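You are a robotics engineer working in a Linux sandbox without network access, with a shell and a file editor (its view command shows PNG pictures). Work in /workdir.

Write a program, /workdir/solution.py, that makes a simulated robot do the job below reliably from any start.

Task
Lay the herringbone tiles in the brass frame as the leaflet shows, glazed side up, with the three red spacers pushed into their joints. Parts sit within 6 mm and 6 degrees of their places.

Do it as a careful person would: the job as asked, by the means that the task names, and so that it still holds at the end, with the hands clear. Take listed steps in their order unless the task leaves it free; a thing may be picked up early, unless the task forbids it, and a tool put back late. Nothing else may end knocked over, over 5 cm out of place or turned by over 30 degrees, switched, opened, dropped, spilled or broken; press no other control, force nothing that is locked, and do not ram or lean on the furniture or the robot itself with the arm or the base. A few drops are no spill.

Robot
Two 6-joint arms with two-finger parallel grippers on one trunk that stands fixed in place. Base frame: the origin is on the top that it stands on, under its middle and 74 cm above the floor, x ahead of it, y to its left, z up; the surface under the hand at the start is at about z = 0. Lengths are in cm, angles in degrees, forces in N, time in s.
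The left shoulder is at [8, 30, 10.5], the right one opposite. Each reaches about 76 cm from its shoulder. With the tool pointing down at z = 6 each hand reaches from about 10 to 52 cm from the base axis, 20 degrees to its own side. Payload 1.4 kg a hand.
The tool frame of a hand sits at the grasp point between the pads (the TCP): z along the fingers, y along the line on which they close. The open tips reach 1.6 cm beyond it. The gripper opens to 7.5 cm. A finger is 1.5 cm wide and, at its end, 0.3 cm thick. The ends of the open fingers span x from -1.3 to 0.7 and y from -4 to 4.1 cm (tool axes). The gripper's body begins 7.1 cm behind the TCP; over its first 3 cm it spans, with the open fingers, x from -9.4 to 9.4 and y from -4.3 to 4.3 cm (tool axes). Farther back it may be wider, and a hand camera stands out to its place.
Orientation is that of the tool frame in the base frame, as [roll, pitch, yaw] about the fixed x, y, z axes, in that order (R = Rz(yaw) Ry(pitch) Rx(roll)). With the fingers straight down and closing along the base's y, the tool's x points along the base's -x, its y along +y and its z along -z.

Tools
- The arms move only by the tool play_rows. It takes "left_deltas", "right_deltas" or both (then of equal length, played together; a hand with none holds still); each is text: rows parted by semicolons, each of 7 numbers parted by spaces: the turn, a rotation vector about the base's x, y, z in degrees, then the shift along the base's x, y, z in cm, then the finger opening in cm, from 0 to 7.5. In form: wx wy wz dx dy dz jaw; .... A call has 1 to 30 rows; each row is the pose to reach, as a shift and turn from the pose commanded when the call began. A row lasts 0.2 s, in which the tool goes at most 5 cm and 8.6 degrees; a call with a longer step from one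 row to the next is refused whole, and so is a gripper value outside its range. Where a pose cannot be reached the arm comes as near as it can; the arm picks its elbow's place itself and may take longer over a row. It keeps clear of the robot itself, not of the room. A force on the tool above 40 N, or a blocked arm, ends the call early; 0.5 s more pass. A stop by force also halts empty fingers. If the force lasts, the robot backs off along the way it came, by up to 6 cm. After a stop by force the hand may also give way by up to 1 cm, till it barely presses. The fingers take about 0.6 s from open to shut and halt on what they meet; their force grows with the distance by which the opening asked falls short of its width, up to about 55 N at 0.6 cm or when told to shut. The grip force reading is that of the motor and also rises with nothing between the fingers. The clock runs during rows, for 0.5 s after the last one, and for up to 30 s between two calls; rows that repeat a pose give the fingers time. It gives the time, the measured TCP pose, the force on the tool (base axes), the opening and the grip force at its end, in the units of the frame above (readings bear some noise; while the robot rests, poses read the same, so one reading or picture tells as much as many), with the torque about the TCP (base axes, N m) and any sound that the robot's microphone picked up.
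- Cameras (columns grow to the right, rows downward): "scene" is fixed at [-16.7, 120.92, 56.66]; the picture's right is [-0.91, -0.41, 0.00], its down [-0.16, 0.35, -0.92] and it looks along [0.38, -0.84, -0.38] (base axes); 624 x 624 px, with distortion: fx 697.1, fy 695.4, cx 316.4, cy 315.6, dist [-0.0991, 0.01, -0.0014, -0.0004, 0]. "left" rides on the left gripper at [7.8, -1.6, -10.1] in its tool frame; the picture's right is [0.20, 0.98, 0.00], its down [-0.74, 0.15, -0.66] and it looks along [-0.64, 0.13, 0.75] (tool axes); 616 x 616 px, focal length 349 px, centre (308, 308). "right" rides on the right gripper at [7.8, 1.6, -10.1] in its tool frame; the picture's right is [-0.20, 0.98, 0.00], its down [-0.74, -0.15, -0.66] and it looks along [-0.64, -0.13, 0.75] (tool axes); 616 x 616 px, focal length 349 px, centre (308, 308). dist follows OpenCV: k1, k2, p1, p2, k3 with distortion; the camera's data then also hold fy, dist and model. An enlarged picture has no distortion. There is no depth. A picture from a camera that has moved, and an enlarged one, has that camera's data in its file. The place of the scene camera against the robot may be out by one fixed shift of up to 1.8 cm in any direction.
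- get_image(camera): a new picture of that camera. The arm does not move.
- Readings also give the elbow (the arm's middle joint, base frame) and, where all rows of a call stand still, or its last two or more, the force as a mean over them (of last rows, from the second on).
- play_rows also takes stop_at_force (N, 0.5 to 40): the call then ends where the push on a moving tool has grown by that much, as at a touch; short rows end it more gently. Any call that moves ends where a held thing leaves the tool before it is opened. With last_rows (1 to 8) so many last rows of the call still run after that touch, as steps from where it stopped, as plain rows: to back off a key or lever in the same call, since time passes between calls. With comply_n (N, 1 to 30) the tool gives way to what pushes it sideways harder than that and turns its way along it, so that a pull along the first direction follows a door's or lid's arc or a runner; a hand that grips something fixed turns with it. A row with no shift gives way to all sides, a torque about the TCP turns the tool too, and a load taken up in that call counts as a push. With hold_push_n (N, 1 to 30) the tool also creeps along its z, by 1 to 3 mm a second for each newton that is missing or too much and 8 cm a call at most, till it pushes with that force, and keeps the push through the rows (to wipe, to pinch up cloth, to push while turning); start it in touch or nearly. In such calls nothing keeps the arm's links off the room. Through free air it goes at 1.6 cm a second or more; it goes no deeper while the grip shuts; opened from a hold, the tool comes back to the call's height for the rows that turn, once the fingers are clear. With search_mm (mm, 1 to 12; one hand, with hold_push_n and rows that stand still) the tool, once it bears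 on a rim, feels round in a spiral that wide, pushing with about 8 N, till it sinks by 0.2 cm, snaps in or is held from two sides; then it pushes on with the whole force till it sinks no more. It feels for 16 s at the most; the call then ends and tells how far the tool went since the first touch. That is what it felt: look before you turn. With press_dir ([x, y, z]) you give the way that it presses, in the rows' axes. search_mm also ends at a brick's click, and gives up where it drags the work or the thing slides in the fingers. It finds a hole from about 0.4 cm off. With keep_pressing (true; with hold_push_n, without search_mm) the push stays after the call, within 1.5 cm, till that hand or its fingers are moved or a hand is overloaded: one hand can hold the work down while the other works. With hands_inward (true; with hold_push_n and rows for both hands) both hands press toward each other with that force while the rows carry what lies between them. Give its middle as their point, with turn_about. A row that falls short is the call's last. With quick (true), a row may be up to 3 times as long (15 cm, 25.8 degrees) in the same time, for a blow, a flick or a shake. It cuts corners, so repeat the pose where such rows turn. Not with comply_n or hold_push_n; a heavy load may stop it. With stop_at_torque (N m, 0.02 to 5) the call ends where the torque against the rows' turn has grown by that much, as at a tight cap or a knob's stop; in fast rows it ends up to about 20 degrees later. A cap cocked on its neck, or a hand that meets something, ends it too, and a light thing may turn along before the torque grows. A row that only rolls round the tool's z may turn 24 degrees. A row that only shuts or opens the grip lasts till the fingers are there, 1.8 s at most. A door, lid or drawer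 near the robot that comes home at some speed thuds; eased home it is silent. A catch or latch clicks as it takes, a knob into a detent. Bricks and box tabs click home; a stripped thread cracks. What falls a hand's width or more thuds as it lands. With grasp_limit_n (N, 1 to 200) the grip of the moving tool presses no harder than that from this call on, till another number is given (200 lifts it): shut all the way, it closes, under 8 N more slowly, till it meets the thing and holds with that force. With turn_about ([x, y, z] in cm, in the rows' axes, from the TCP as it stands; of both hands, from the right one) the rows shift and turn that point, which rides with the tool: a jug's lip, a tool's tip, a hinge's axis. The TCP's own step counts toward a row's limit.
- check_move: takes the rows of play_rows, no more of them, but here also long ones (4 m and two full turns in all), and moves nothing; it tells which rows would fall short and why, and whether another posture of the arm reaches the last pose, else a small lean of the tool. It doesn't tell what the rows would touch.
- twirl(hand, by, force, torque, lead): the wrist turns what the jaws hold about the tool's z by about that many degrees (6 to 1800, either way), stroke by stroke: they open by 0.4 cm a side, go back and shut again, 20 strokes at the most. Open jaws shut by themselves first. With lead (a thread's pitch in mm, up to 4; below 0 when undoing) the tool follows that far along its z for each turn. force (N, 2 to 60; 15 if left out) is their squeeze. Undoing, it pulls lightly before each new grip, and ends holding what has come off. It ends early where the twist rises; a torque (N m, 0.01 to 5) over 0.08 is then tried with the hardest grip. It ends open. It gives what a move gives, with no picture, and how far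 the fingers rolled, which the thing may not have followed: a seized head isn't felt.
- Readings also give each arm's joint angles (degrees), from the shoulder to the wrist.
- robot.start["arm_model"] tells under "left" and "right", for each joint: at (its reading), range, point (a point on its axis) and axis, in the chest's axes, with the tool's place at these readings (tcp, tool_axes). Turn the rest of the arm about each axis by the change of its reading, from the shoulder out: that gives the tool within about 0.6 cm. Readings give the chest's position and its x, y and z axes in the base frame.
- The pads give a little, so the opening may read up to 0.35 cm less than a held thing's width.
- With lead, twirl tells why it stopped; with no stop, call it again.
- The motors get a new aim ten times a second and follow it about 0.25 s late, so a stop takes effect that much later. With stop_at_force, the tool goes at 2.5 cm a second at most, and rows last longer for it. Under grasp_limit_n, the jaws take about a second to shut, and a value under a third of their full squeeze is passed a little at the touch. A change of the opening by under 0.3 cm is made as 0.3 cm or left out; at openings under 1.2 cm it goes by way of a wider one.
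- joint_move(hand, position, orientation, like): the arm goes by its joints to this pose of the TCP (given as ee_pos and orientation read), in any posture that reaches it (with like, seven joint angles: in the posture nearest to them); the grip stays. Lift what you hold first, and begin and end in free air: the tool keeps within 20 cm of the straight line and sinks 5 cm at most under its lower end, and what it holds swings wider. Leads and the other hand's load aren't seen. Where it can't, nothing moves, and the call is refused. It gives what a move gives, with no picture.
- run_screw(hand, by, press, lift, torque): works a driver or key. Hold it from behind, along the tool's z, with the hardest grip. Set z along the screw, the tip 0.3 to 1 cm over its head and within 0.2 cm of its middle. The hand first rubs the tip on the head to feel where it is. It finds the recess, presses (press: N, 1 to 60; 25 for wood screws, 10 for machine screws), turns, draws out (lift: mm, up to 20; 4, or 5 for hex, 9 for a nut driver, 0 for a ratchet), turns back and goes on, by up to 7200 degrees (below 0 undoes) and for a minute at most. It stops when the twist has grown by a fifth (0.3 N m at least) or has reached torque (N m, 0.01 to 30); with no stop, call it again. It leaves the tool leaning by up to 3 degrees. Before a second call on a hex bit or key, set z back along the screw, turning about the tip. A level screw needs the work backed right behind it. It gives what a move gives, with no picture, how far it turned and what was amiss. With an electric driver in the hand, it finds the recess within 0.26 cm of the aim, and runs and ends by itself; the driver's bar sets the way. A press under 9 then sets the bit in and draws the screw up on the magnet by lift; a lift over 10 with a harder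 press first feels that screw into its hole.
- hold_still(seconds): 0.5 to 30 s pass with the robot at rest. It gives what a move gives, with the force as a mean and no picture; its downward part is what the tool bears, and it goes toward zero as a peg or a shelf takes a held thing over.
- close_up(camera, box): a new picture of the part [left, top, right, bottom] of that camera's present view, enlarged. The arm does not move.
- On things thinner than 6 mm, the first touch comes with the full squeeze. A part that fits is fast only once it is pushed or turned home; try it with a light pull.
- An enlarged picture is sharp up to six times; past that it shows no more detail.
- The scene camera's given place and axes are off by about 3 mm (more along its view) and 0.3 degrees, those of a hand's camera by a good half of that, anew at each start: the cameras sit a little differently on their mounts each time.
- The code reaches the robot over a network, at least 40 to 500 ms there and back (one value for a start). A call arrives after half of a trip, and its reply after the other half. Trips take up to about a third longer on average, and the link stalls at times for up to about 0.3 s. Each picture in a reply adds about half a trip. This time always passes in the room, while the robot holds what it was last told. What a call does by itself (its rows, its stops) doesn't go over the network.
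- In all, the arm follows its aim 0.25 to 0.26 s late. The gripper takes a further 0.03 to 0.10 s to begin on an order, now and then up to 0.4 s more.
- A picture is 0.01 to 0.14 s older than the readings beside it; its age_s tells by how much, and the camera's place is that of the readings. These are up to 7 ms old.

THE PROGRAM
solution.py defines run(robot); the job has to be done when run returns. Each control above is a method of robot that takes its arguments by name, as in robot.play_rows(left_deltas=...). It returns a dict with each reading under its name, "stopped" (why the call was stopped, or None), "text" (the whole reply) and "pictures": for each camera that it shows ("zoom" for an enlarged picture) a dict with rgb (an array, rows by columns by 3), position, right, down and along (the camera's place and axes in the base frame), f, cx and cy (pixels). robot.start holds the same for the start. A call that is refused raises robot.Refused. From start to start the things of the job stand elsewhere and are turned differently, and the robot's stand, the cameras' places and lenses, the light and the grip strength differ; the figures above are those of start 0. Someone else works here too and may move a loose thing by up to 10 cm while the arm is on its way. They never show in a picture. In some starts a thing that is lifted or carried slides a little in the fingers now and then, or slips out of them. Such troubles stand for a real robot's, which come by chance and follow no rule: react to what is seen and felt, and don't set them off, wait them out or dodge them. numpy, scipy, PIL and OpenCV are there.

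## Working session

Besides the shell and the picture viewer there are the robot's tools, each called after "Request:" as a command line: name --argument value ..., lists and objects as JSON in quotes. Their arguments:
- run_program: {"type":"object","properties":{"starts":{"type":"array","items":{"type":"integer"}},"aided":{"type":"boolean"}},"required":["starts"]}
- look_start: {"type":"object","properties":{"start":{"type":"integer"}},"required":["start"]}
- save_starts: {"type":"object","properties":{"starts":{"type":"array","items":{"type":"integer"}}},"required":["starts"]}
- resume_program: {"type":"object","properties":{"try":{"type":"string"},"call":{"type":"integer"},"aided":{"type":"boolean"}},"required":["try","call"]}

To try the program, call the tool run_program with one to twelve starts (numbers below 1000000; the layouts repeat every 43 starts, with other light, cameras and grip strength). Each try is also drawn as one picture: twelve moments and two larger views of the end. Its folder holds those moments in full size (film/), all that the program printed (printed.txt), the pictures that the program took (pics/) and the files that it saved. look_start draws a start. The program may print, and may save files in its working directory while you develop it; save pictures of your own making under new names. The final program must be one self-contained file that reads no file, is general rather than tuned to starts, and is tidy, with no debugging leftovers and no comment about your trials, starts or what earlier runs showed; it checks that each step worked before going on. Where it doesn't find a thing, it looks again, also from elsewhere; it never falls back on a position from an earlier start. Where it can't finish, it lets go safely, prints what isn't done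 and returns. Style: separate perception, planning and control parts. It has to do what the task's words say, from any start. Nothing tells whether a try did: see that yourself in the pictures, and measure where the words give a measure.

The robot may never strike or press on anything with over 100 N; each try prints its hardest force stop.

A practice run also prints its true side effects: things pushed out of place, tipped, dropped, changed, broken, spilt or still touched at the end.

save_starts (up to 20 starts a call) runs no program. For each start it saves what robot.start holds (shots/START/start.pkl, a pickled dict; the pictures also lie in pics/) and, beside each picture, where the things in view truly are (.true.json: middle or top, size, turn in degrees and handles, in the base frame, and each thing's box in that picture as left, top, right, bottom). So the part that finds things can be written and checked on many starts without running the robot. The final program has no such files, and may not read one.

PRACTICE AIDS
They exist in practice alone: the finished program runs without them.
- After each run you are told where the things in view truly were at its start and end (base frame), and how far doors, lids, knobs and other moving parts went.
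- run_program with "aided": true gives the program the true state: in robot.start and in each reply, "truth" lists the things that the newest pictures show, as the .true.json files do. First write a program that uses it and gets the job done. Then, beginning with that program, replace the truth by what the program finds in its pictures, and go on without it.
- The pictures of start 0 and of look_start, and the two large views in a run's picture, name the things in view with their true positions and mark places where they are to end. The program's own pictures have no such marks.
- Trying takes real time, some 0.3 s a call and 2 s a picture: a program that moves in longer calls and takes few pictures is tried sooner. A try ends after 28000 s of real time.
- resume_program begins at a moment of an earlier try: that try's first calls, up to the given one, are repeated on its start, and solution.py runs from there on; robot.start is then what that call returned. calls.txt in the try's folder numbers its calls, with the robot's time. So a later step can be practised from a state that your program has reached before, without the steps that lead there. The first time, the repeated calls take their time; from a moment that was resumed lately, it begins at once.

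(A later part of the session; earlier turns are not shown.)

```bash
cd /workdir; wc -l src/*; cat src/p0_head.py; cat src/p1_geometry.py
```

```text
    42 src/p0_head.py
   307 src/p1_geometry.py
   552 src/p2_pictures.py
   239 src/p3_shapes.py
    85 src/p4_belief.py
   403 src/p5_world.py
   159 src/p6_clearance.py
   401 src/p7_transfers.py
   212 src/p8_control.py
   269 src/p9_hands.py
   351 src/pa_job.py
  3020 total
"""Lays the herringbone panel with a two-armed robot.

Parts: geometry and the robot's model, perception, planning, control, and the job itself.
Lengths are in cm and angles in degrees, in the robot's base frame unless stated otherwise.
"""
import itertools
from collections import Counter, namedtuple
from contextlib import suppress
from copy import copy
from functools import cached_property, lru_cache

import cv2
import numpy as np
from scipy.ndimage import map_coordinates
from scipy.optimize import least_squares, linprog
from scipy.spatial.transform import Rotation

# ======================================================================================
# The things of the job
# ======================================================================================

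TILE_WIDTH, TILE_LENGTH, TILE_THICK, JOINT = 4.8, 9.9, 1.1, 0.3
PITCH = TILE_WIDTH + JOINT
BOARD_HALF, BOARD_TOP = 12.83, 1.3
RIM_INNER, RIM_OUTER, RIM_TOP = 10.35, 10.9, 2.18
LAID_TOP = BOARD_TOP + TILE_THICK
ARROW = np.array([11.6, 0.0, BOARD_TOP])

# The leaflet's pattern in the order of its steps. The frame's x points to the red arrow;
# rows count from the arrow's side and columns from the left, in cells.
Slot = namedtuple("Slot", "step colour long row column yaw")
SLOTS = [
    Slot(2, "teal", False, 0.5, 0.5, 0), Slot(2, "white", False, 0.5, 2.5, 0),
    Slot(2, "teal", False, 0.5, 3.5, 0), Slot(2, "white", True, 1.0, 1.5, 0),
    Slot(3, "teal", True, 1.5, 3.0, 90), Slot(3, "white", True, 2.0, 0.5, 0),
    Slot(4, "teal", True, 2.5, 2.0, 90), Slot(4, "white", True, 3.0, 3.5, 0),
    Slot(5, "teal", True, 3.5, 1.0, 90), Slot(5, "white", False, 3.5, 2.5, 0),
]
# The joints that take a spacer; yaw is the way in which the stem of its T points.
Junction = namedtuple("Junction", "row column yaw")
JUNCTIONS = [Junction(1, 1, 90), Junction(2, 2, 0), Junction(3, 3, 90)]

# ======================================================================================
# Geometry
# ======================================================================================

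UP = np.array([0.0, 0.0, 1.0])
DOWN = np.diag([-1.0, 1.0, -1.0])


def rotation(vector):
    """The rotation matrix of a rotation vector in degrees."""
    return Rotation.from_rotvec(np.radians(vector)).as_matrix()


def rotation_vector(matrix):
    return np.degrees(Rotation.from_matrix(matrix).as_rotvec())


def about_x(angle):
    return rotation(np.multiply.outer(angle, [1.0, 0.0, 0.0]))


def about_y(angle):
    return rotation(np.multiply.outer(angle, [0.0, 1.0, 0.0]))


def about_z(angle):
    return rotation(np.multiply.outer(angle, UP))


def unit(vector):
    return vector / np.maximum(np.linalg.norm(vector, axis=-1, keepdims=True), 1e-9)


def norm(vector):
    return np.linalg.norm(vector, axis=-1)


def wrap(angle, period=360.0):
    return (angle + period / 2) % period - period / 2


def heading(vector):
    return np.degrees(np.arctan2(vector[..., 1], vector[..., 0]))


def angle_between(a, b):
    return np.degrees(np.arccos(np.clip((unit(a) * unit(b)).sum(-1), -1, 1)))


def grid(*axes):
    """All combinations of the given values, one to a row."""
    return np.stack(np.meshgrid(*axes, indexing="ij"), -1).reshape(-1, len(axes)).astype(float)


class Pose:
    """A rigid placement, or an array of them: position p and rotation R."""

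    def __init__(self, p=(0.0, 0.0, 0.0), R=np.eye(3)):
        self.p, self.R = np.array(p, float), np.array(R, float)
        if self.p.shape[:-1] != self.R.shape[:-2]:
            shape = np.broadcast_shapes(self.p.shape[:-1], self.R.shape[:-2])
            self.p = np.broadcast_to(self.p, shape + (3,))
            self.R = np.broadcast_to(self.R, shape + (3, 3))

    def __matmul__(self, other):
        return Pose(self.p + (self.R @ other.p[..., None])[..., 0], self.R @ other.R)

    def __getitem__(self, index):
        return Pose(self.p[index], self.R[index])

    def __len__(self):
        return len(self.p)

    @staticmethod
    def stack(poses):
        return Pose([pose.p for pose in poses], [pose.R for pose in poses])

    @property
    def inverse(self):
        back = np.swapaxes(self.R, -1, -2)
        return Pose(-(back @ self.p[..., None])[..., 0], back)

    @property
    def yaw(self):
        return heading(self.R[..., :, 0])

    @property
    def tilt(self):
        return np.degrees(np.arccos(np.clip(self.R[..., 2, 2], -1, 1)))

    def apply(self, points):
        """Points of this frame in the outer one; an array of poses gives a set for each."""
        points = np.asarray(points, float)
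        if self.p.ndim == 1:
            return points @ self.R.T + self.p
        return points @ np.swapaxes(self.R, -1, -2) + self.p[..., None, :]

    def local(self, points):
        return (np.asarray(points, float) - self.p) @ self.R

    def shifted(self, shift):
        return Pose(self.p + shift, self.R)

    def raised(self, height):
        return self.shifted(UP * height)

    def nudged(self, step):
        """Shifted by step[:3] and turned about its own origin by step[3:], in the outer axes."""
        return Pose(self.p + step[:3], rotation(step[3:]) @ self.R)

    def step_to(self, other):
        return np.r_[other.p - self.p, rotation_vector(other.R @ self.R.T)]


def flat_pose(x, y, z, yaw):
    return Pose(np.stack(np.broadcast_arrays(x, y, z), -1), about_z(yaw))


def cell_pose(row, column, z, yaw):
    """A place of the pattern, in the frame's axes."""
    return flat_pose((2 - row) * PITCH, (2 - column) * PITCH, z, yaw)


class Box:
    def __init__(self, pose, half):
        self.pose, self.half = pose, np.array(half, float)

    @property
    def corners(self):
        return self.pose.apply(grid([-1, 1], [-1, 1], [-1, 1]) * self.half)

    def distance(self, points):
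        """Signed distance of points from the box."""
        over = np.abs(self.pose.local(points)) - self.half
        return norm(np.maximum(over, 0)) + np.minimum(over.max(-1), 0)

    def crossing(self, eye, points):
        """The share of the way from the eye to each point at which the box is met, or infinity."""
        start = self.pose.local(eye)
        ray = self.pose.local(points) - start
        ray = np.where(np.abs(ray) < 1e-9, 1e-9, ray)
        a, b = (-self.half - start) / ray, (self.half - start) / ray
        enter, leave = np.minimum(a, b).max(-1), np.maximum(a, b).min(-1)
        return np.where((enter < leave) & (leave > 0), enter, np.inf)

    def hides(self, eye, points):
        """Which points lie behind the box as seen from the eye."""
        return self.crossing(eye, points) < 1


def heights(boxes, places):
    """How high the table, with some low boxes on it, is at each place."""
    below, tallest = places * [1, 1, 0], 6.0
    shares = [box.crossing(below + UP * tallest, below) for box in boxes]
    return tallest * (1 - np.min(shares + [np.ones(below.shape[:-1])], 0))


# ======================================================================================
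# The robot's model
# ======================================================================================

SIGN = {"left": 1, "right": -1}
JOINT_LOW = np.array([-148.0, -88.0, 24.0, -88.0, 2.0, -118.0])
JOINT_HIGH = np.array([112.0, 118.0, 175.0, 88.0, 178.0, 118.0])
UPPER_ARM, FOREARM, FOREARM_RISE, WRIST_LINK = 26.4, 24.5, 6.0, 7.4
WRIST_TO_TCP = np.array([4.4, 0.0, 16.625])
TIP = 1.6
WIDE_OPEN = 7.5
# Cross-sections of a finger in the tool's axes: z, least x, greatest x, thickness.
FINGER = np.array([(TIP, -0.45, 0.65, 0.25), (0.0, -1.4, 0.7, 0.55), (-2.0, -3.2, 0.75, 1.25),
                   (-4.0, -7.0, 0.85, 2.15), (-6.6, -9.2, 0.9, 2.25)])


def shoulder(side):
    return np.array([6.0, 30.0 * SIGN[side], 10.5])


def arm_frames(side, q):
    """The frames of turret, upper arm, forearm, wrist link, wrist and tool at joint angles q."""
    s, q = -SIGN[side], np.asarray(q, float)
    turret = Pose(shoulder(side), about_z(s * q[..., 0]))
    upper = turret @ Pose([2.0, 0, 0], about_y(q[..., 1]))
    fore = upper @ Pose([0, 0, UPPER_ARM], about_y(q[..., 2] - 90))
    link = fore @ Pose([FOREARM, 0, FOREARM_RISE], about_y(q[..., 3]))
    wrist = link @ Pose([WRIST_LINK, 0, 0], about_z(s * (90 - q[..., 4])) @ about_x(s * q[..., 5]))
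    tool = wrist @ Pose(R=about_y(90.0)) @ Pose(WRIST_TO_TCP)
    return turret, upper, fore, link, wrist, tool


def tool_pose(side, q):
    return arm_frames(side, q)[-1]


def joint_angles(side, pose):
    """The joint angles that give a tool pose; out of reach they lie beyond the joints' ends."""
    s = -SIGN[side]
    wrist = pose.p - pose.R @ WRIST_TO_TCP - shoulder(side)
    azimuth = heading(wrist)
    axes = about_z(-azimuth) @ pose.R
    y, z = axes[..., 1], axes[..., 2]
    pitch = np.arctan2(z[..., 0], z[..., 2]) % (2 * np.pi) - np.pi / 2
    swing = np.arcsin(np.clip(z[..., 1], -1, 1))
    sin, cos = np.sin(pitch), np.cos(pitch)
    roll = np.arctan2(sin * y[..., 0] + cos * y[..., 2],
                      np.cos(swing) * y[..., 1] - np.sin(swing) * (cos * y[..., 0] - sin * y[..., 2]))
    out = norm(wrist[..., :2]) - 2.0 - WRIST_LINK * cos
    high = wrist[..., 2] + WRIST_LINK * sin
    span, fore = np.hypot(out, high), np.hypot(FOREARM, FOREARM_RISE)
    inner = np.arccos(np.clip((UPPER_ARM ** 2 + fore ** 2 - span ** 2) / (2 * UPPER_ARM * fore), -1, 1))
    lift = np.arccos(np.clip((UPPER_ARM ** 2 + span ** 2 - fore ** 2) / (2 * UPPER_ARM * span), -1, 1))
    q2 = np.degrees(np.arctan2(out, high) - lift)
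    q3 = 180 - np.degrees(inner - np.arctan2(FOREARM_RISE, FOREARM))
    return np.stack([s * azimuth, q2, q3, np.degrees(pitch) - q2 - q3 + 90,
                     90 - s * np.degrees(swing), s * np.degrees(roll)], -1)


def joint_margin(q):
    """How far the joints are from their ends; negative where a pose is out of reach."""
    return np.minimum(q - JOINT_LOW, JOINT_HIGH - q).min(-1)


def hand_turn(yaw, lean=0.0):
    """Fingers down, the camera looking towards yaw; a positive lean points the fingers that way."""
    return about_z(yaw) @ about_y(-np.asarray(lean, float)) @ DOWN


def polar_pose(side, azimuth, radius, z, yaw, lean):
    """A tool pose about the arm's own axis; angles count outwards, the yaw from the azimuth."""
    s = SIGN[side]
    return Pose(shoulder(side) * [1, 1, 0] + about_z(s * azimuth) @ [radius, 0, z],
                hand_turn(s * (azimuth + yaw), lean))


def nominal_mount(side):
    """The hand camera's pose in the tool's axes, as built."""
    s = SIGN[side]
    along, right = unit(np.array([-0.643, 0.133 * s, 0.754])), np.array([0.203 * s, 0.979, 0.0])
    down = unit(np.cross(along, right))
    return Pose([7.8, -1.62 * s, -10.07], np.stack([np.cross(down, along), down, along], 1))


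def gripper_hulls(gap):
    """Corner points of convex pieces that make up the gripper, in the tool's axes."""
    hulls = []
    for s in (1, -1):
        rings = [grid([x0, x1], [s * gap / 2, s * (gap / 2 + thick)], [z]) for z, x0, x1, thick in FINGER]
        hulls += [np.vstack(pair) for pair in zip(rings, rings[1:])]
    return hulls + [grid([-9.4, 1.0], [-3.9, 3.9], [-6.5, -8.3]), grid([-8, -1], [-3.2, 3.2], [-8, -14])]


def arm_balls(side, q):
    """Centres and radii of balls that cover an arm from its turret to the gripper's motor."""
    turret, upper, fore, link, wrist, _ = arm_frames(side, q)
    parts = [(turret, [[0, 0, -6], [1, 0, -1]], 6.1),
             (upper, np.linspace([0, 0, 4], [0, 0, UPPER_ARM], 6), 4.2),
             (fore, np.linspace([4, 0, FOREARM_RISE], [FOREARM, 0, FOREARM_RISE], 6), 3.8),
             (link, [[3.5, 0, 3], [WRIST_LINK, 0, 6]], 4.2),
             (wrist, [[0, 0, 0], [3.5, 0, 0], [7, 0, 0]], 3.5)]
    centres = np.concatenate([frame.apply(points) for frame, points, _ in parts], axis=-2)
    return centres, np.concatenate([np.full(len(points), radius) for _, points, radius in parts])


class Calibration:
    """How an arm's true tool pose follows from the readings of its joints.

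    The values are the joints' offsets, the sag of three joints under the hand's weight,
    a misplacement of the hand on the wrist, and a shift and a tilt of the arm's foot.
    """
    SPREAD = np.r_[1.5, 1.5, 1.5, 3.0, 3.0, 3.5, [1.2] * 3, [0.3] * 3, [0.5] * 3, [0.2] * 3, 0.8, 1.2]

    def __init__(self, side, values=None):
        self.side = side
        self.values = np.zeros(len(self.SPREAD)) if values is None else values

    def bend(self, q):
        upper = np.radians(q[..., 1])
        fore = np.radians(q[..., 1] + q[..., 2] - 90 - 14)
        hand = np.radians(q[..., 1] + q[..., 2] + q[..., 3] - 90)
        lever4 = 14 * np.cos(hand)
        lever3 = lever4 + 25 * np.cos(fore)
        levers = np.stack([lever3 + UPPER_ARM * np.sin(upper), lever3, lever4], -1) / 30
        bend = np.broadcast_to(self.values[:6], q.shape).copy()
        bend[..., 1:4] += self.values[6:9] * levers
        return bend

    @property
    def hand(self):
        return Pose().nudged(self.values[9:15])

    @property
    def foot(self):
        place = Pose(shoulder(self.side) * [1, 1, 0])
        return place.nudged(np.r_[self.values[15:], 0]) @ place.inverse

    def true_pose(self, q):
        return self.foot @ tool_pose(self.side, q + self.bend(q)) @ self.hand

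    def angles_for(self, pose):
        q = joint_angles(self.side, self.foot.inverse @ pose @ self.hand.inverse)
        return q - self.bend(q - self.bend(q))

    def jacobian(self, q):
        pose = self.true_pose(q)
        return np.stack([pose.step_to(Calibration(self.side, self.values + step).true_pose(q)) / 0.01
                         for step in np.eye(len(self.values)) * 0.01], 1)
```

```bash
cd /workdir; cat src/p6_clearance.py src/p7_transfers.py
```

```text
# ======================================================================================
# Planning: keeping clear, ways and viewpoints
# ======================================================================================

ROBOT_BOXES = [Box(Pose([-1.0, 0, 20]), (5.8, 5.0, 20))] + [
    Box(Pose([4.6, 30.0 * sign, 3.0]), (5.0, 10.6, 3.0)) for sign in SIGN.values()]
LEAST_JOINT_MARGIN = 2.5
HOVER = 4.5


@lru_cache
def gripper_probes(side, gap):
    """Points on the gripper and its camera, in the tool's axes, and the room that each needs."""
    points = []
    for z in (TIP, 1.3, 1.0, 0.6, 0.1, -0.6, -1.4, -2.4, -3.6, -5.0, -6.6):
        low, high, thick = (np.interp(-z, -FINGER[:, 0], FINGER[:, k]) for k in (1, 2, 3))
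        sides = [gap / 2 + thick] + [gap / 2] * (z > -1)
        points.append(grid(np.linspace(low, high, 4 if z > -3 else 6), sides + [-y for y in sides], [z]))
    points.append(grid(np.linspace(-9.4, 1.2, 6), np.linspace(-4.3, 4.3, 5), [-7.1, -10.1]))
    points.append(nominal_mount(side).apply(grid([-2.1, 0, 2.1], [-2.1, 0, 2.1], [0, -2.4])))
    points = np.vstack(points)
    return points, np.interp(-points[:, 2], [-1.0, 0, 3, 7], [0.12, 0.15, 0.4, 0.7])


class Room:
    """The free space for one arm: its calibration and what stands in its way."""

    def __init__(self, side, world, angles, without=()):
        self.side, self.calibration = side, world.belief.calibration[side]
        self.boxes = world.obstacles(without) + ROBOT_BOXES
        self.failures = [pose for name, pose in world.failures if name == side]
        other = next(name for name in SIGN if name != side)
        hand = Box(tool_pose(other, angles[other]) @ Pose([0.3, 0, -6.0]), (10.5, 5.0, 8.0))
        self.other_arm = [hand] + [Box(Pose(centre), [0.8 * radius] * 3)
                                   for centre, radius in zip(*arm_balls(other, angles[other]))]

    def margin(self, poses):
        return joint_margin(self.calibration.angles_for(poses))

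    def bad_record(self, poses):
        """A cost for tool poses like those from which a step has failed before."""
        return sum(3.0 * (norm(poses.p - failed.p) < 2) * (np.abs(poses.R - failed.R).max((-1, -2)) < 0.25)
                   for failed in self.failures)

    def clearance(self, poses, gap, load=None, with_other_arm=False):
        """The room to spare, at each of an array of tool poses; negative where something touches."""
        probes, needs = gripper_probes(self.side, gap)
        centres, radii = arm_balls(self.side, self.calibration.angles_for(poses))
        hand = poses.apply(probes)
        folded = (norm(hand[:, -80:, None] - centres[:, None, :8]) - radii[:8]).min((1, 2))
        points = np.concatenate([hand, centres[:, 4:]] + ([] if load is None else [poses.apply(load)]), 1)
        needs = np.r_[needs, radii[4:] + 0.5, np.zeros(points.shape[1] - len(needs) - len(radii) + 4)]
        spare = np.minimum((points[..., 2] - needs).min(1), folded + 0.5)
        low, high = (points - needs[:, None]).min(1), (points + needs[:, None]).max(1)
        for box in self.boxes + self.other_arm * with_other_arm:
            corners = box.corners
            near = ((low < corners.max(0) + 3) & (high > corners.min(0) - 3)).all(1)
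            if near.any():
                spare[near] = np.minimum(spare[near], (box.distance(points[near]) - needs).min(1))
        return np.minimum(spare, 3.0)

    def column_clearance(self, pose, gap):
        """The room to spare on the way straight down to a pose."""
        return self.clearance(pose.shifted(UP * np.array([[0], [0.7], [1.5], [3], [HOVER]])), gap).min()

    def route(self, start, goal, gap, load=None):
        """Joint readings along a clear way from a posture to a tool pose, or None.

        The way keeps well clear of everything, save near its ends if these are in tight places.
        """
        end = self.calibration.angles_for(goal)
        ends = self.calibration.true_pose(np.array([start, end]))
        tight = self.clearance(ends, gap, load, True) - 0.15
        if joint_margin(end) < 0.5 or tight[1] < -0.45:
            return None
        best = (-np.inf, None)
        for stops in self.detours(start, end):
            way = np.vstack([sweep(self.side, a, b) for a, b in zip(stops, stops[1:])])
            poses = self.calibration.true_pose(way)
            spare = self.clearance(poses, gap, load, True)
            wanted = (tight + 0.15 * norm(poses.p[:, None] - ends.p)).min(1)
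            surplus = (spare - np.minimum(wanted, 1.2)).min()
            if surplus >= 0:
                return way
            if surplus > best[0] and (spare > np.minimum(wanted - 0.15, 0)).all():
                best = (surplus, way)
        return best[1]

    def detours(self, start, end):
        def lifted(q, height):
            higher = joint_angles(self.side, tool_pose(self.side, q).raised(height))
            return np.clip(higher, JOINT_LOW + 1, JOINT_HIGH - 1)

        def tucked(q, radius=24):
            return np.r_[q[0], folded(radius, 16, 10), q[5]]

        def folded(radius, height, lean):
            angles = joint_angles(self.side, polar_pose(self.side, 0, radius, height, 0, lean))
            return np.clip(angles, JOINT_LOW + 1, JOINT_HIGH - 1)[1:5]

        yield [start, end]
        for first, last in ((3, 0), (0, 3), (3, 3), (7, 7)):
            yield [start, lifted(start, first), lifted(end, last), end]
        for height, radius in ((0, 24), (3, 24), (3, 32), (3, 17)):
            up, over = lifted(start, height), lifted(end, height)
            yield [start, up, tucked(start, radius), over, end]
            yield [start, up, tucked(end, radius), over, end]
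            yield [start, up, tucked(start, radius), tucked(end, radius), over, end]
        middle = (start + end) / 2
        for radius, height, lean, turn in grid([24, 32, 16, 40], [12, 20], [0, 25], [0, -25, 25]):
            between = np.r_[min(middle[0] + turn, JOINT_HIGH[0]), folded(radius, height, lean), middle[5]]
            yield [start, lifted(start, 2), between, lifted(end, 2), end]


def sweep(side, start, end):
    """Postures between two, in which the tool's height and reach change evenly."""
    first, last = tool_pose(side, start), tool_pose(side, end)
    count = int(max(np.abs(end - start).max() / 3, norm(last.p - first.p) / 1.5)) + 1
    share = np.linspace(0, 1, count + 1)[1:, None]
    plain = start + share * (end - start)
    turret = about_z(-SIGN[side] * np.r_[start[0], plain[:, 0]])
    a, b = (first.p - shoulder(side)) @ turret[0], (last.p - shoulder(side)) @ turret[-1]
    places = shoulder(side) + (turret[1:] @ (a + share * (b - a))[..., None])[..., 0]
    even = joint_angles(side, Pose(places, tool_pose(side, plain).R))
    return even if joint_margin(even).min() > 0.5 and np.abs(even - plain).max() < 40 else plain


@lru_cache
def open_view(side):
    """A hand's camera in the tool's axes, and where its picture shows past the open fingers."""
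    camera, mask = Camera(nominal_mount(side), 35.0, (31, 31)), np.zeros((62, 62), np.uint8)
    for hull in gripper_hulls(WIDE_OPEN):
        fill_hull(mask, camera, hull)
    mask[[0, 1, -2, -1]], mask[:, [0, 1, -2, -1]] = 1, 1
    return camera, (mask == 0).astype(np.uint8)


def viewpoints(rooms, points, avoid=(), favourite=None):
    """Arms and tool poses, best first, from which points show; avoid lists camera places tried."""
    middle, options = points.mean(0), []
    for side, room in rooms.items():
        ahead, z, yaw, lean = grid([-22, -14, -8, -3, 1, 4, 7], [6.5, 10, 14], np.arange(-105, 106, 35), [0, 15, 30]).T
        turned = heading(middle - shoulder(side)) + yaw
        places = middle + about_z(turned)[:, :, 0] * ahead[:, None] + UP * (z + 0.1 * lean)[:, None]
        poses = Pose(places, hand_turn(turned, lean))
        camera, shown = open_view(side)
        pixels, depth = camera.project(poses.inverse.apply(points))
        eyes = (poses @ camera.pose).p
        cost = (norm(eyes - middle) / 10 + np.maximum(angle_between(eyes - middle, UP) - 30, 0) / 14 + np.abs(yaw) / 200
                + 4 * (1 - (sample(shown, pixels, 0) * (depth > 3)).mean(1)) + 0.8 * (side != favourite)
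                + room.bad_record(poses)
                + sum(3 * np.exp(-(angle_between(eyes - middle, eye - middle) / 25) ** 2) for eye in avoid))
        options += [(cost[k], side, poses[k], eyes[k]) for k in np.flatnonzero(room.margin(poses) > 5)]
    for _, side, pose, eye in sorted(options, key=lambda option: option[0]):
        tall = [box for box in rooms[side].boxes if box.corners[:, 2].max() > 6]
        if (not any(box.hides(eye, points).mean() > 0.3 for box in tall)
                and rooms[side].clearance(Pose.stack([pose]), WIDE_OPEN)[0] > 1.5):
            yield side, pose

# ======================================================================================
# Planning: grasps and transfers
# ======================================================================================

GRIP_DEPTH = 0.55
TILE_OPENINGS, TILE_RELEASE = (6.4, 5.8, 5.35), 5.35
SPACER_OPENINGS, SPACER_RELEASE = (3.4, 2.6), 3.2
# A spacer whose knob can't be taken is gripped anyhow, with the fingers this wide to begin with.
ROUGH_OPENING = 4.6

# A grasp is the tool's pose in the thing's axes; lean is its angle from square to the thing.
Hold = namedtuple("Hold", "side grasp lean opening cost")
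# The target is the thing's pose as it is let go; final tells whether that is at its goal.
Transfer = namedtuple("Transfer", "hold target final cost")


@lru_cache
def tile_grasps(long):
    """Grasps across a tile's width, with their leans and costs."""
    yaw, lean, offset = grid([0, 180] if long else [0, 90, 180, 270], [0, 8, 16, 24, 32, 40, -10, -22],
                             [0, -1.5, 1.5, -2.8, 2.8] if long else [0, -0.9, 0.9]).T
    turns = hand_turn(yaw, lean)
    corners = Pose(R=turns).apply(grid(FINGER[0, 1:3], [0], [TIP]))
    places = about_z(yaw)[:, :, 0] * offset[:, None] - corners.mean(1)
    places[:, 2] = -GRIP_DEPTH - np.abs(lean) / 400 - corners[:, :, 2].min(1)
    return Pose(places, turns), lean, np.where(lean < 0, -lean / 12, (lean / 20) ** 2) + np.abs(offset) * 0.9


@lru_cache
def spacer_grasps():
    """Grasps across a spacer's knob, as low as the flange allows, with their leans and costs."""
    leans = np.array([0, 15, 30, 42, 56, 68, 78, 90, 104, -15, -30, -45, -60, -70, -80, -92, -104])
    finger = gripper_probes("left", 2 * Spacer.KNOB)[0]
    places = []
    for lean in leans:
        turn = hand_turn(0.0, lean)
        pad = turn @ [0.1, 0, TIP - (0.5 if abs(lean) < 50 else 0.35)]
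        near = finger @ turn.T - pad
        places.append(UP * max(1.15, 0.55 - near[norm(near[:, :2]) < Spacer.FLANGE + 0.1, 2].min()) - pad)
    yaw, k = grid(np.arange(0, 360, 10), np.arange(len(leans))).T
    lean = leans[k.astype(int)]
    return Pose(R=about_z(yaw)) @ Pose(np.array(places)[k.astype(int)], hand_turn(0.0, lean)), lean, np.abs(lean) / 30


def strain(room, poses):
    """A cost for tool poses that lie near the joints' ends, or have let a step down before."""
    hovers = poses.raised(HOVER)
    margin = np.minimum(room.margin(poses), room.margin(hovers))
    cost = np.maximum(16 - margin, 0) ** 2 / 80 + room.bad_record(hovers)
    return np.where(margin > LEAST_JOINT_MARGIN, cost, np.inf)


def drawn_back(tools, distance):
    """Tool poses on the way down to some; that way lies in the plane between the fingers."""
    closing = tools.R[..., 1]
    return tools.shifted(distance * unit(UP - closing * closing[..., 2:]))


def clear_holds(room, pose, grasps, leans, costs, openings, angles):
    """Those of some grasps that an arm can take on a thing at a pose."""
    tools, holds = pose @ grasps, []
    costs = costs + strain(room, tools) + np.abs(tools.R[:, 2, 1])
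    if angles:
        away = np.abs(room.calibration.angles_for(tools.raised(HOVER)) - angles[room.side]).max(1)
        costs = costs + np.minimum(away, 14) / 14
    left = np.flatnonzero(np.isfinite(costs) & (tools.R[:, 2, 2] < -0.55))
    for rank, opening in enumerate(openings):
        if not len(left):
            break
        way = [drawn_back(tools[left], distance) for distance in (0, 1.0, 2.2)] + [tools[left].raised(HOVER)]
        spare = np.min([room.clearance(poses, opening) for poses in way], 0)
        holds += [Hold(room.side, grasps[k], leans[k], opening, costs[k] + 0.7 * rank + 3 * max(0.15 - room_left, 0))
                  for k, room_left in zip(left, spare) if room_left >= 0]
        left = left[spare < 0]
    return holds


def find_holds(rooms, thing, pose, angles=None):
    """The ways to take a thing that lies at a pose; with the arms' angles, near ones cost less."""
    kind = (*tile_grasps(thing.long), TILE_OPENINGS) if isinstance(thing, Tile) else (*spacer_grasps(), SPACER_OPENINGS)
    return [hold for room in rooms.values() for hold in clear_holds(room, pose, *kind, angles)]


def rough_holds(rooms, spacer, angles):
    """Ways to take a spacer across its middle, however it lies; their lean is from the vertical."""
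    yaw, lean, roll = grid(np.arange(0, 360, 15), [0, 12, 22, 30, 37, 43, -15], [0, -11, 11, -22, 22]).T
    turns = hand_turn(yaw, lean) @ about_x(roll)
    tips = Pose(R=turns).apply(grid(FINGER[0, 1:3], np.array([-0.5, 0.5]) * (ROUGH_OPENING + 2 * FINGER[0, 3]), [TIP]))
    bottom = spacer.pose.apply(spacer.hull)[:, 2].min()
    places = spacer.middle - turns @ [0, 0, TIP - 0.8]
    places[:, 2] = max(bottom, 0) + 0.35 - np.abs(roll) / 200 - tips[:, :, 2].min(1)
    grasps, costs = spacer.pose.inverse @ Pose(places, turns), 16 + np.abs(lean) / 30 + np.abs(roll) / 5
    return [hold for room in rooms.values()
            for hold in clear_holds(room, spacer.pose, grasps, lean, costs, [ROUGH_OPENING], angles)]


def release_pose(room, thing, grasp, goal, most_drop=1.15):
    """The lowest pose of a thing above its goal at which the fingers can open, or None.

    A finger that brushes a neighbour as it opens would shove the tile aside, so it keeps well above.
    """
    drops, opening, spare = ((np.arange(0.04, most_drop, 0.04), TILE_RELEASE + 0.3, 0.18) if isinstance(thing, Tile)
                             else (np.zeros(1), SPACER_RELEASE, -0.02))
    tools = (goal @ grasp).shifted(drops[:, None] * UP)
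    free = np.flatnonzero(room.clearance(tools, opening) >= spare)
    if len(free) and room.column_clearance(tools[free[0]], opening) >= -0.02:
        return goal.raised(drops[free[0]])
    return None


def direct_transfer(rooms, thing, holds, goals):
    """The best way to take a thing straight to one of its goal's equivalent poses, or None."""
    options = []
    for side, room in rooms.items():
        own = [hold for hold in holds if hold.side == side and -32 < hold.lean < 26 and hold.opening != ROUGH_OPENING]
        for goal in goals if own else []:
            strains = strain(room, goal @ Pose.stack([hold.grasp for hold in own]))
            options += [(hold.cost + extra, hold, goal) for hold, extra in zip(own, strains) if np.isfinite(extra)]
< truncated lines 279-286 >
...nd each."""
    spots = grid(np.arange(6, 52, 2.0), np.arange(-60, 61, 2.0), [0.5])
    room = np.min([box.distance(spots) for box in world.obstacles([thing]) + ROBOT_BOXES], 0)
    inside = np.array([cv2.pointPolygonTest(world.table, (x, y), True) for x, y, _ in spots])
    room = np.minimum(room, inside + 3)
    return spots[room > 2.8] * [1, 1, 0], room[room > 2.8]


def footprint_room(room, thing, pose):
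    """The distance from a thing at a pose to the nearest other thing, save what it lies on."""
    points = pose.apply(thing.hull)
    bottom = points[..., 2].min() + 0.15
    return np.min([box.distance(points).min(-1) for box in room.boxes if box.corners[:, 2].max() > bottom], 0)


def resting_choices(thing, hold):
    """The leans of the tool at which a held thing can be set down, with a cost for each.

    A spacer that is let go at under about 50 degrees rights itself; else it has to be laid down.
    It must not be left standing on its knob, which can't be taken then.
    """
    if isinstance(thing, Tile):
        return [(np.clip(hold.lean, -22, 43), 0.0)]
    if hold.opening == ROUGH_OPENING:
        return [(lean, abs(hold.lean - lean) / 100) for lean in {np.clip(hold.lean, -24, 38), -24, 0, 38}
                if Pose(R=hand_turn(0.0, lean) @ hold.grasp.R.T).tilt < 136]
    leans = np.clip(hold.lean, [-26, -15, 0, 0], [38, 30, 20, 8])
    choices = {lean: abs(hold.lean - lean) / 18 for lean in leans if abs(hold.lean - lean) < 53}
    lying = hold.lean - np.sign(hold.lean) * 108
    return list(choices.items()) + [(lying, 6.0)] * bool(-26 < lying < 42)


def toppled(spacer, pose):
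    """The pose in which a spacer comes to rest when it is let go on the table."""
    points, down = spacer.hull - Spacer.MIDDLE, unit(-pose.R[2] - [0.05, 0, 0])
    for _ in range(200):
        lowest = points[np.argmax(points @ down)]
        down = unit(down - 0.01 * unit(lowest - (lowest @ down) * down))
    down = pose.R @ down
    return set_down(spacer, pose.p * [1, 1, 0], rotation(unit(np.cross(down, -UP)) * angle_between(down, -UP)) @ pose.R)


def onward_cost(rooms, thing, pose, goals):
    """What it will take to bring a thing to its goal, once it is let go at a pose."""
    holds = find_holds(rooms, thing, pose if isinstance(thing, Tile) else toppled(thing, pose))
    direct = direct_transfer(rooms, thing, holds, goals)
    return min(direct.cost if direct else np.inf, 14 + min([hold.cost for hold in holds], default=16))


def staging_options(world, rooms, thing, holds, goals):
    """Holds and poses for setting a thing down on the table, each with a first guess of its cost."""
    spots, space = free_spots(world, thing)
    reach = {side: norm(spots[:, :2] - shoulder(side)[:2]) for side in SIGN}
    stretch = {side: norm(goals[0].p[:2] - shoulder(side)[:2]) for side in SIGN}
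    onward = np.min([np.maximum(np.abs(reach[side] - 31) - 7, 0) ** 2 / 30 + np.maximum(stretch[side] - 44, 0) ** 2 / 25
                     for side in SIGN], 0)
    onward = onward + np.maximum((7.5 if isinstance(thing, Tile) and thing.long else 6.0) - space, 0) * 0.6
    options = []
    for side, room in rooms.items() if len(spots) else []:
        kinds = {}
        for hold in sorted((hold for hold in holds if hold.side == side), key=lambda hold: -hold.cost):
            kinds[hold.lean, hold.opening == ROUGH_OPENING] = hold
        near = np.argsort(onward + np.maximum(reach[side] - 44, 0) / 4 + np.maximum(24 - reach[side], 0) / 4)[:120]
        k, turn = grid(near, np.arange(-90, 91, 30)).T
        k = k.astype(int)
        yaw = heading(spots[k] - shoulder(side)) + turn
        for hold in kinds.values():
            for lean, extra in resting_choices(thing, hold):
                poses = set_down(thing, spots[k], hand_turn(yaw, lean) @ hold.grasp.R.T)
                cost = hold.cost + extra + onward[k] + strain(room, poses @ hold.grasp) + np.abs(turn) / 200
                best = [i for each in np.unique(turn) for i in np.argsort(np.where(turn == each, cost, np.inf))[:25]]
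                options += [(cost[i], hold, poses[i]) for i in best if np.isfinite(cost[i])]
    return sorted(options, key=lambda option: option[0])


def staged_transfer(world, rooms, thing, holds, goals):
    """The best way to set a thing down where it can be taken up better, or None."""
    tile, tried = isinstance(thing, Tile), []
    best = Transfer(None, None, False, np.inf)
    for cost, hold, pose in staging_options(world, rooms, thing, holds, goals)[:1500]:
        if len(tried) > 11 or cost + 6 > best.cost:
            break
        room, opening = rooms[hold.side], TILE_OPENINGS[0] if tile else max(hold.opening, SPACER_OPENINGS[0])
        if (any(norm(pose.p - old.p) < 9 and np.abs(pose.R - old.R).max() < 0.35 for old in tried)
                or footprint_room(room, thing, pose) < (1.2 if tile else 1.8)
                or room.column_clearance(pose @ hold.grasp, opening) < 0):
            continue
        tried.append(pose)
        cost += 4 + onward_cost(rooms, thing, pose, goals)
        best = min(best, Transfer(hold, pose, False, cost), key=lambda transfer: transfer.cost)
    return best if tried else None


def set_down(thing, spots, turns):
    """Poses of a thing that just touch the table at some spots."""
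    lowest = Pose(R=turns).apply(thing.hull)[..., 2].min(-1)
    return Pose(spots + UP * (0.05 - lowest)[..., None], turns)


def plan_transfer(world, rooms, thing, angles, goals, final=True):
    """The next move of a thing on the way to its goal, or only to a handy place; None if there is none."""
    holds = find_holds(rooms, thing, thing.pose, angles)
    direct = direct_transfer(rooms, thing, holds, goals) if final else None
    if direct and direct.cost < 6.5:
        return direct
    if isinstance(thing, Spacer):
        holds += rough_holds(rooms, thing, angles)
    staged = staged_transfer(world, rooms, thing, holds, goals)
    return min(filter(None, (direct, staged)), key=lambda transfer: transfer.cost, default=None)


def present_hold(side, thing, opening):
    """The hold on a thing whose pose is given in the tool's axes."""
    grasp = thing.pose.inverse
    return Hold(side, grasp, np.degrees(np.arctan2(-grasp.R[2, 0], -grasp.R[2, 2])), opening, 0.0)


# ======================================================================================
# Planning: sliding a tile under the fingertips, and fitting parts into their gaps
# ======================================================================================

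SLIDE_OPENING = 2.0
# Touch is the tool's pose in the tile's axes; the target is the tile's pose at the end.
Slide = namedtuple("Slide", "side touch target cost")


def touches(side, tile):
    """Tool poses with the fingertips on a tile's face, in the tile's axes, and their costs.

    Rolled on its side the hand can lean farther and so reach farther, but only one finger bears.
    """
    spots = grid([0, -2, 2, -3.3, 3.3, -4, 4] if tile.long else [0, -0.9, 0.9, -1.5, 1.5], [0, -0.9, 0.9, -1.5, 1.5])
    attitudes = np.vstack([grid([0, -25, 25, -60, 60, -90, 90], [0, 14, 26, 36, 44], [0]),
                           grid([0, -25, 25], [44, 50, 55], [-90, 90])])
    k, j = grid(range(len(spots)), range(len(attitudes))).astype(int).T
    (x, y), (turn, lean, roll) = spots[k].T, attitudes[j].T
    turns = hand_turn(heading(tile.pose.p - shoulder(side)) + turn - tile.pose.yaw, lean) @ about_z(roll)
    tips = Pose(R=turns).apply(grid(FINGER[0, 1:3], np.array([-0.5, 0.5]) * (SLIDE_OPENING + 2 * FINGER[0, 3]), [TIP]))
    bearing = tips[:, :, 2:] < tips[:, :, 2:].min(1, keepdims=True) + 0.01
    margin = np.minimum(tile.half[0] - np.abs(x), tile.half[1] - np.abs(y))
    cost = np.hypot(x, y) / 2 + np.abs(turn) / 100 + lean / 30 + np.abs(roll) / 30 + 4 * (margin < 1.2)
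    return Pose(np.stack([x, y, 0 * x], 1) - (tips * bearing).sum(1) / bearing.sum(1), turns), cost


def plan_slide(rooms, tile, targets, costs):
    """The best way to slide a tile to one of some poses, or None."""
    options = []
    for side, room in rooms.items():
        touch, cost = touches(side, tile)
        cost = cost + strain(room, tile.pose @ touch)
        usable = np.flatnonzero(np.isfinite(cost))
        options += [Slide(side, touch[k], target, cost[k] + extra + more) for target, extra in zip(targets, costs)
                    for k, more in zip(usable, strain(room, target @ touch[usable])) if np.isfinite(more)]
    for slide in sorted(options, key=lambda option: option.cost)[:300]:
        start, end = tile.pose @ slide.touch, slide.target @ slide.touch
        way = Pose.stack([start.nudged(share * start.step_to(end)).raised(0.15) for share in np.linspace(0, 1, 5)])
        room = rooms[slide.side]
        if room.clearance(way, SLIDE_OPENING).min() > 0 and room.column_clearance(way[0], SLIDE_OPENING) > 0:
            return slide
    return None


def plan_fetch(rooms, tile):
    """A slide that brings a tile which can't be grasped nearer and into the open, or None."""
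    room = rooms["left"]
    way, length = grid(np.arange(0, 360, 20), [2.5, 5, 8, 11]).T
    shifts = about_z(way)[:, :, 0] * length[:, None]
    start = footprint_room(room, tile, tile.pose)
    passing = np.min([footprint_room(room, tile, tile.pose.shifted(shifts * share))
                      for share in np.linspace(0.125, 1, 8)], 0)

    def drawback(poses):
        reach = np.min([norm((poses.p - shoulder(side))[..., :2]) for side in SIGN], 0)
        return np.maximum(np.abs(reach - 31) - 10, 0) + 2 * np.maximum(2.5 - footprint_room(room, tile, poses), 0)

    targets = tile.pose.shifted(shifts)
    gain = drawback(tile.pose) - drawback(targets)
    useful = np.flatnonzero((passing > min(start - 0.05, 0.4)) & (gain > 0.8))
    useful = useful[np.argsort(-gain[useful])[:12]]
    return plan_slide(rooms, tile, targets[useful], length[useful] / 10 - gain[useful]) if len(useful) else None


def centred(pose, points, boxes):
    """The pose near a given one at which some points keep farthest from the boxes all round."""
    def moved(step):
        return pose.nudged(np.array([step[0], step[1], 0, 0, 0, step[2]]))

    def misfit(step):
        placed = moved(step).apply(points)
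        return np.concatenate([np.exp(-box.distance(placed) / 0.24) for box in near] + [step * [1.0, 1.0, 0.12]])

    near = [box for box in boxes if box.distance(pose.apply(points)).min() < 1]
    return moved(least_squares(misfit, np.zeros(3), bounds=([-0.3, -0.3, -3], [0.3, 0.3, 3]), diff_step=1e-3).x)


class Panel:
    """The pattern in the frame: the parts' places, and which parts lie in them."""
    SHIFT, TURN = 0.52, 5.2

    def __init__(self, world):
        self.world = world
        self.put_off = Counter()

    def nominal(self, place):
        return self.world.frame.pose @ cell_pose(place.row, place.column, LAID_TOP, place.yaw)

    @staticmethod
    def outline(place):
        """The points of a part that have to pass between its neighbours."""
        if isinstance(place, Junction):
            return np.vstack([grid([0], [-0.9, -0.6, 0.6, 0.9], [-0.4]), grid([0.6, 0.9], [0], [-0.4])])
        return Tile(place.colour, place.long, None).edges().points[1::3] * [1, 1, 0] - UP * 0.6

    def goal(self, place):
        """A part's pose, set midway between its neighbours as they lie."""
        laid = {tile.slot: tile for tile in self.world.tiles if tile.slot}
        boxes = [box for slot in SLOTS if slot != place
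                 for box in (laid.get(slot) or Tile(slot.colour, slot.long, self.nominal(slot))).boxes()]
        return centred(self.nominal(place), self.outline(place), boxes + self.world.frame.boxes()[:4])

    def goals(self, place):
        """The poses that a part's symmetry makes equal to its goal."""
        period = 360 if isinstance(place, Junction) else 180 if place.long else 90
        goal = self.goal(place)
        return [goal @ Pose(R=about_z(yaw)) for yaw in np.arange(0.0, 360, period)]

    def goal_like(self, place, pose):
        """The one of a place's equal goals that is turned most like a pose."""
        return min(self.goals(place), key=lambda goal: norm(goal.step_to(pose)[3:]))

    def offset(self, thing, place):
        """The step from a place to a part, in the place's axes."""
        nominal = self.nominal(place)
        return Pose().step_to(nominal.inverse @ (thing.aligned(nominal) if isinstance(thing, Tile) else thing.pose))

    def near(self, thing, place, shift, turn):
        if isinstance(thing, Tile) != isinstance(place, Slot) or (isinstance(thing, Tile) and not thing.like(place)):
            return False
        offset = self.offset(thing, place)
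        return norm(offset[:2]) < shift and abs(offset[5]) < turn

    def take_stock(self):
        """Notes for each part the place in which it lies."""
        for tile in self.world.tiles:
            lies_flat = tile.flat and abs(tile.pose.p[2] - LAID_TOP) < 0.3
            tile.slot = next((slot for slot in SLOTS if lies_flat and self.near(tile, slot, self.SHIFT, self.TURN)), None)
        for spacer in self.world.spacers:
            stands = spacer.measured and spacer.pose.tilt < 8 and spacer.pose.p[2] < LAID_TOP + 0.35
            spacer.junction = next((junction for junction in JUNCTIONS
                                    if stands and self.near(spacer, junction, 0.6, 12)), None)

    def empty(self, places):
        """The empty ones of some places in the leaflet's order, save that those put off come later."""
        taken = [tile.slot for tile in self.world.tiles] + [spacer.junction for spacer in self.world.spacers]
        return sorted((place for place in places if place not in taken),
                      key=lambda place: (isinstance(place, Junction), self.put_off[place] // 3))

    def crooked(self, tile):
        """Whether a laid tile takes up so much of a joint that its neighbour may not fit."""
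        step = Pose().step_to(self.goal(tile.slot).inverse @ tile.aligned(self.nominal(tile.slot)))
        return (np.abs(step[:2]) + np.radians(abs(step[5])) * tile.half[1::-1]).max() > 0.27

    def hindrances(self, place):
        """The laid tiles that leave a place too little room, and would not once set straight."""
        points = self.goal(place).apply(self.outline(place))
        least, gains = 0.085 if isinstance(place, Junction) else 0.15, {}
        for tile in self.world.tiles:
            gap = tile.boxes()[0].distance(points).min()
            if tile.slot and gap < least:
                gains[tile] = tile.boxes(self.goal(tile.slot))[0].distance(points).min() - gap
        return [tile for tile in sorted(gains, key=gains.get, reverse=True) if gains[tile] > 0.05]

    def over_frame(self, thing):
        local = self.world.frame.pose.local(thing.pose.apply(thing.hull))
        return np.abs(local[:, :2]).max(1).min() < RIM_OUTER + 0.6
```

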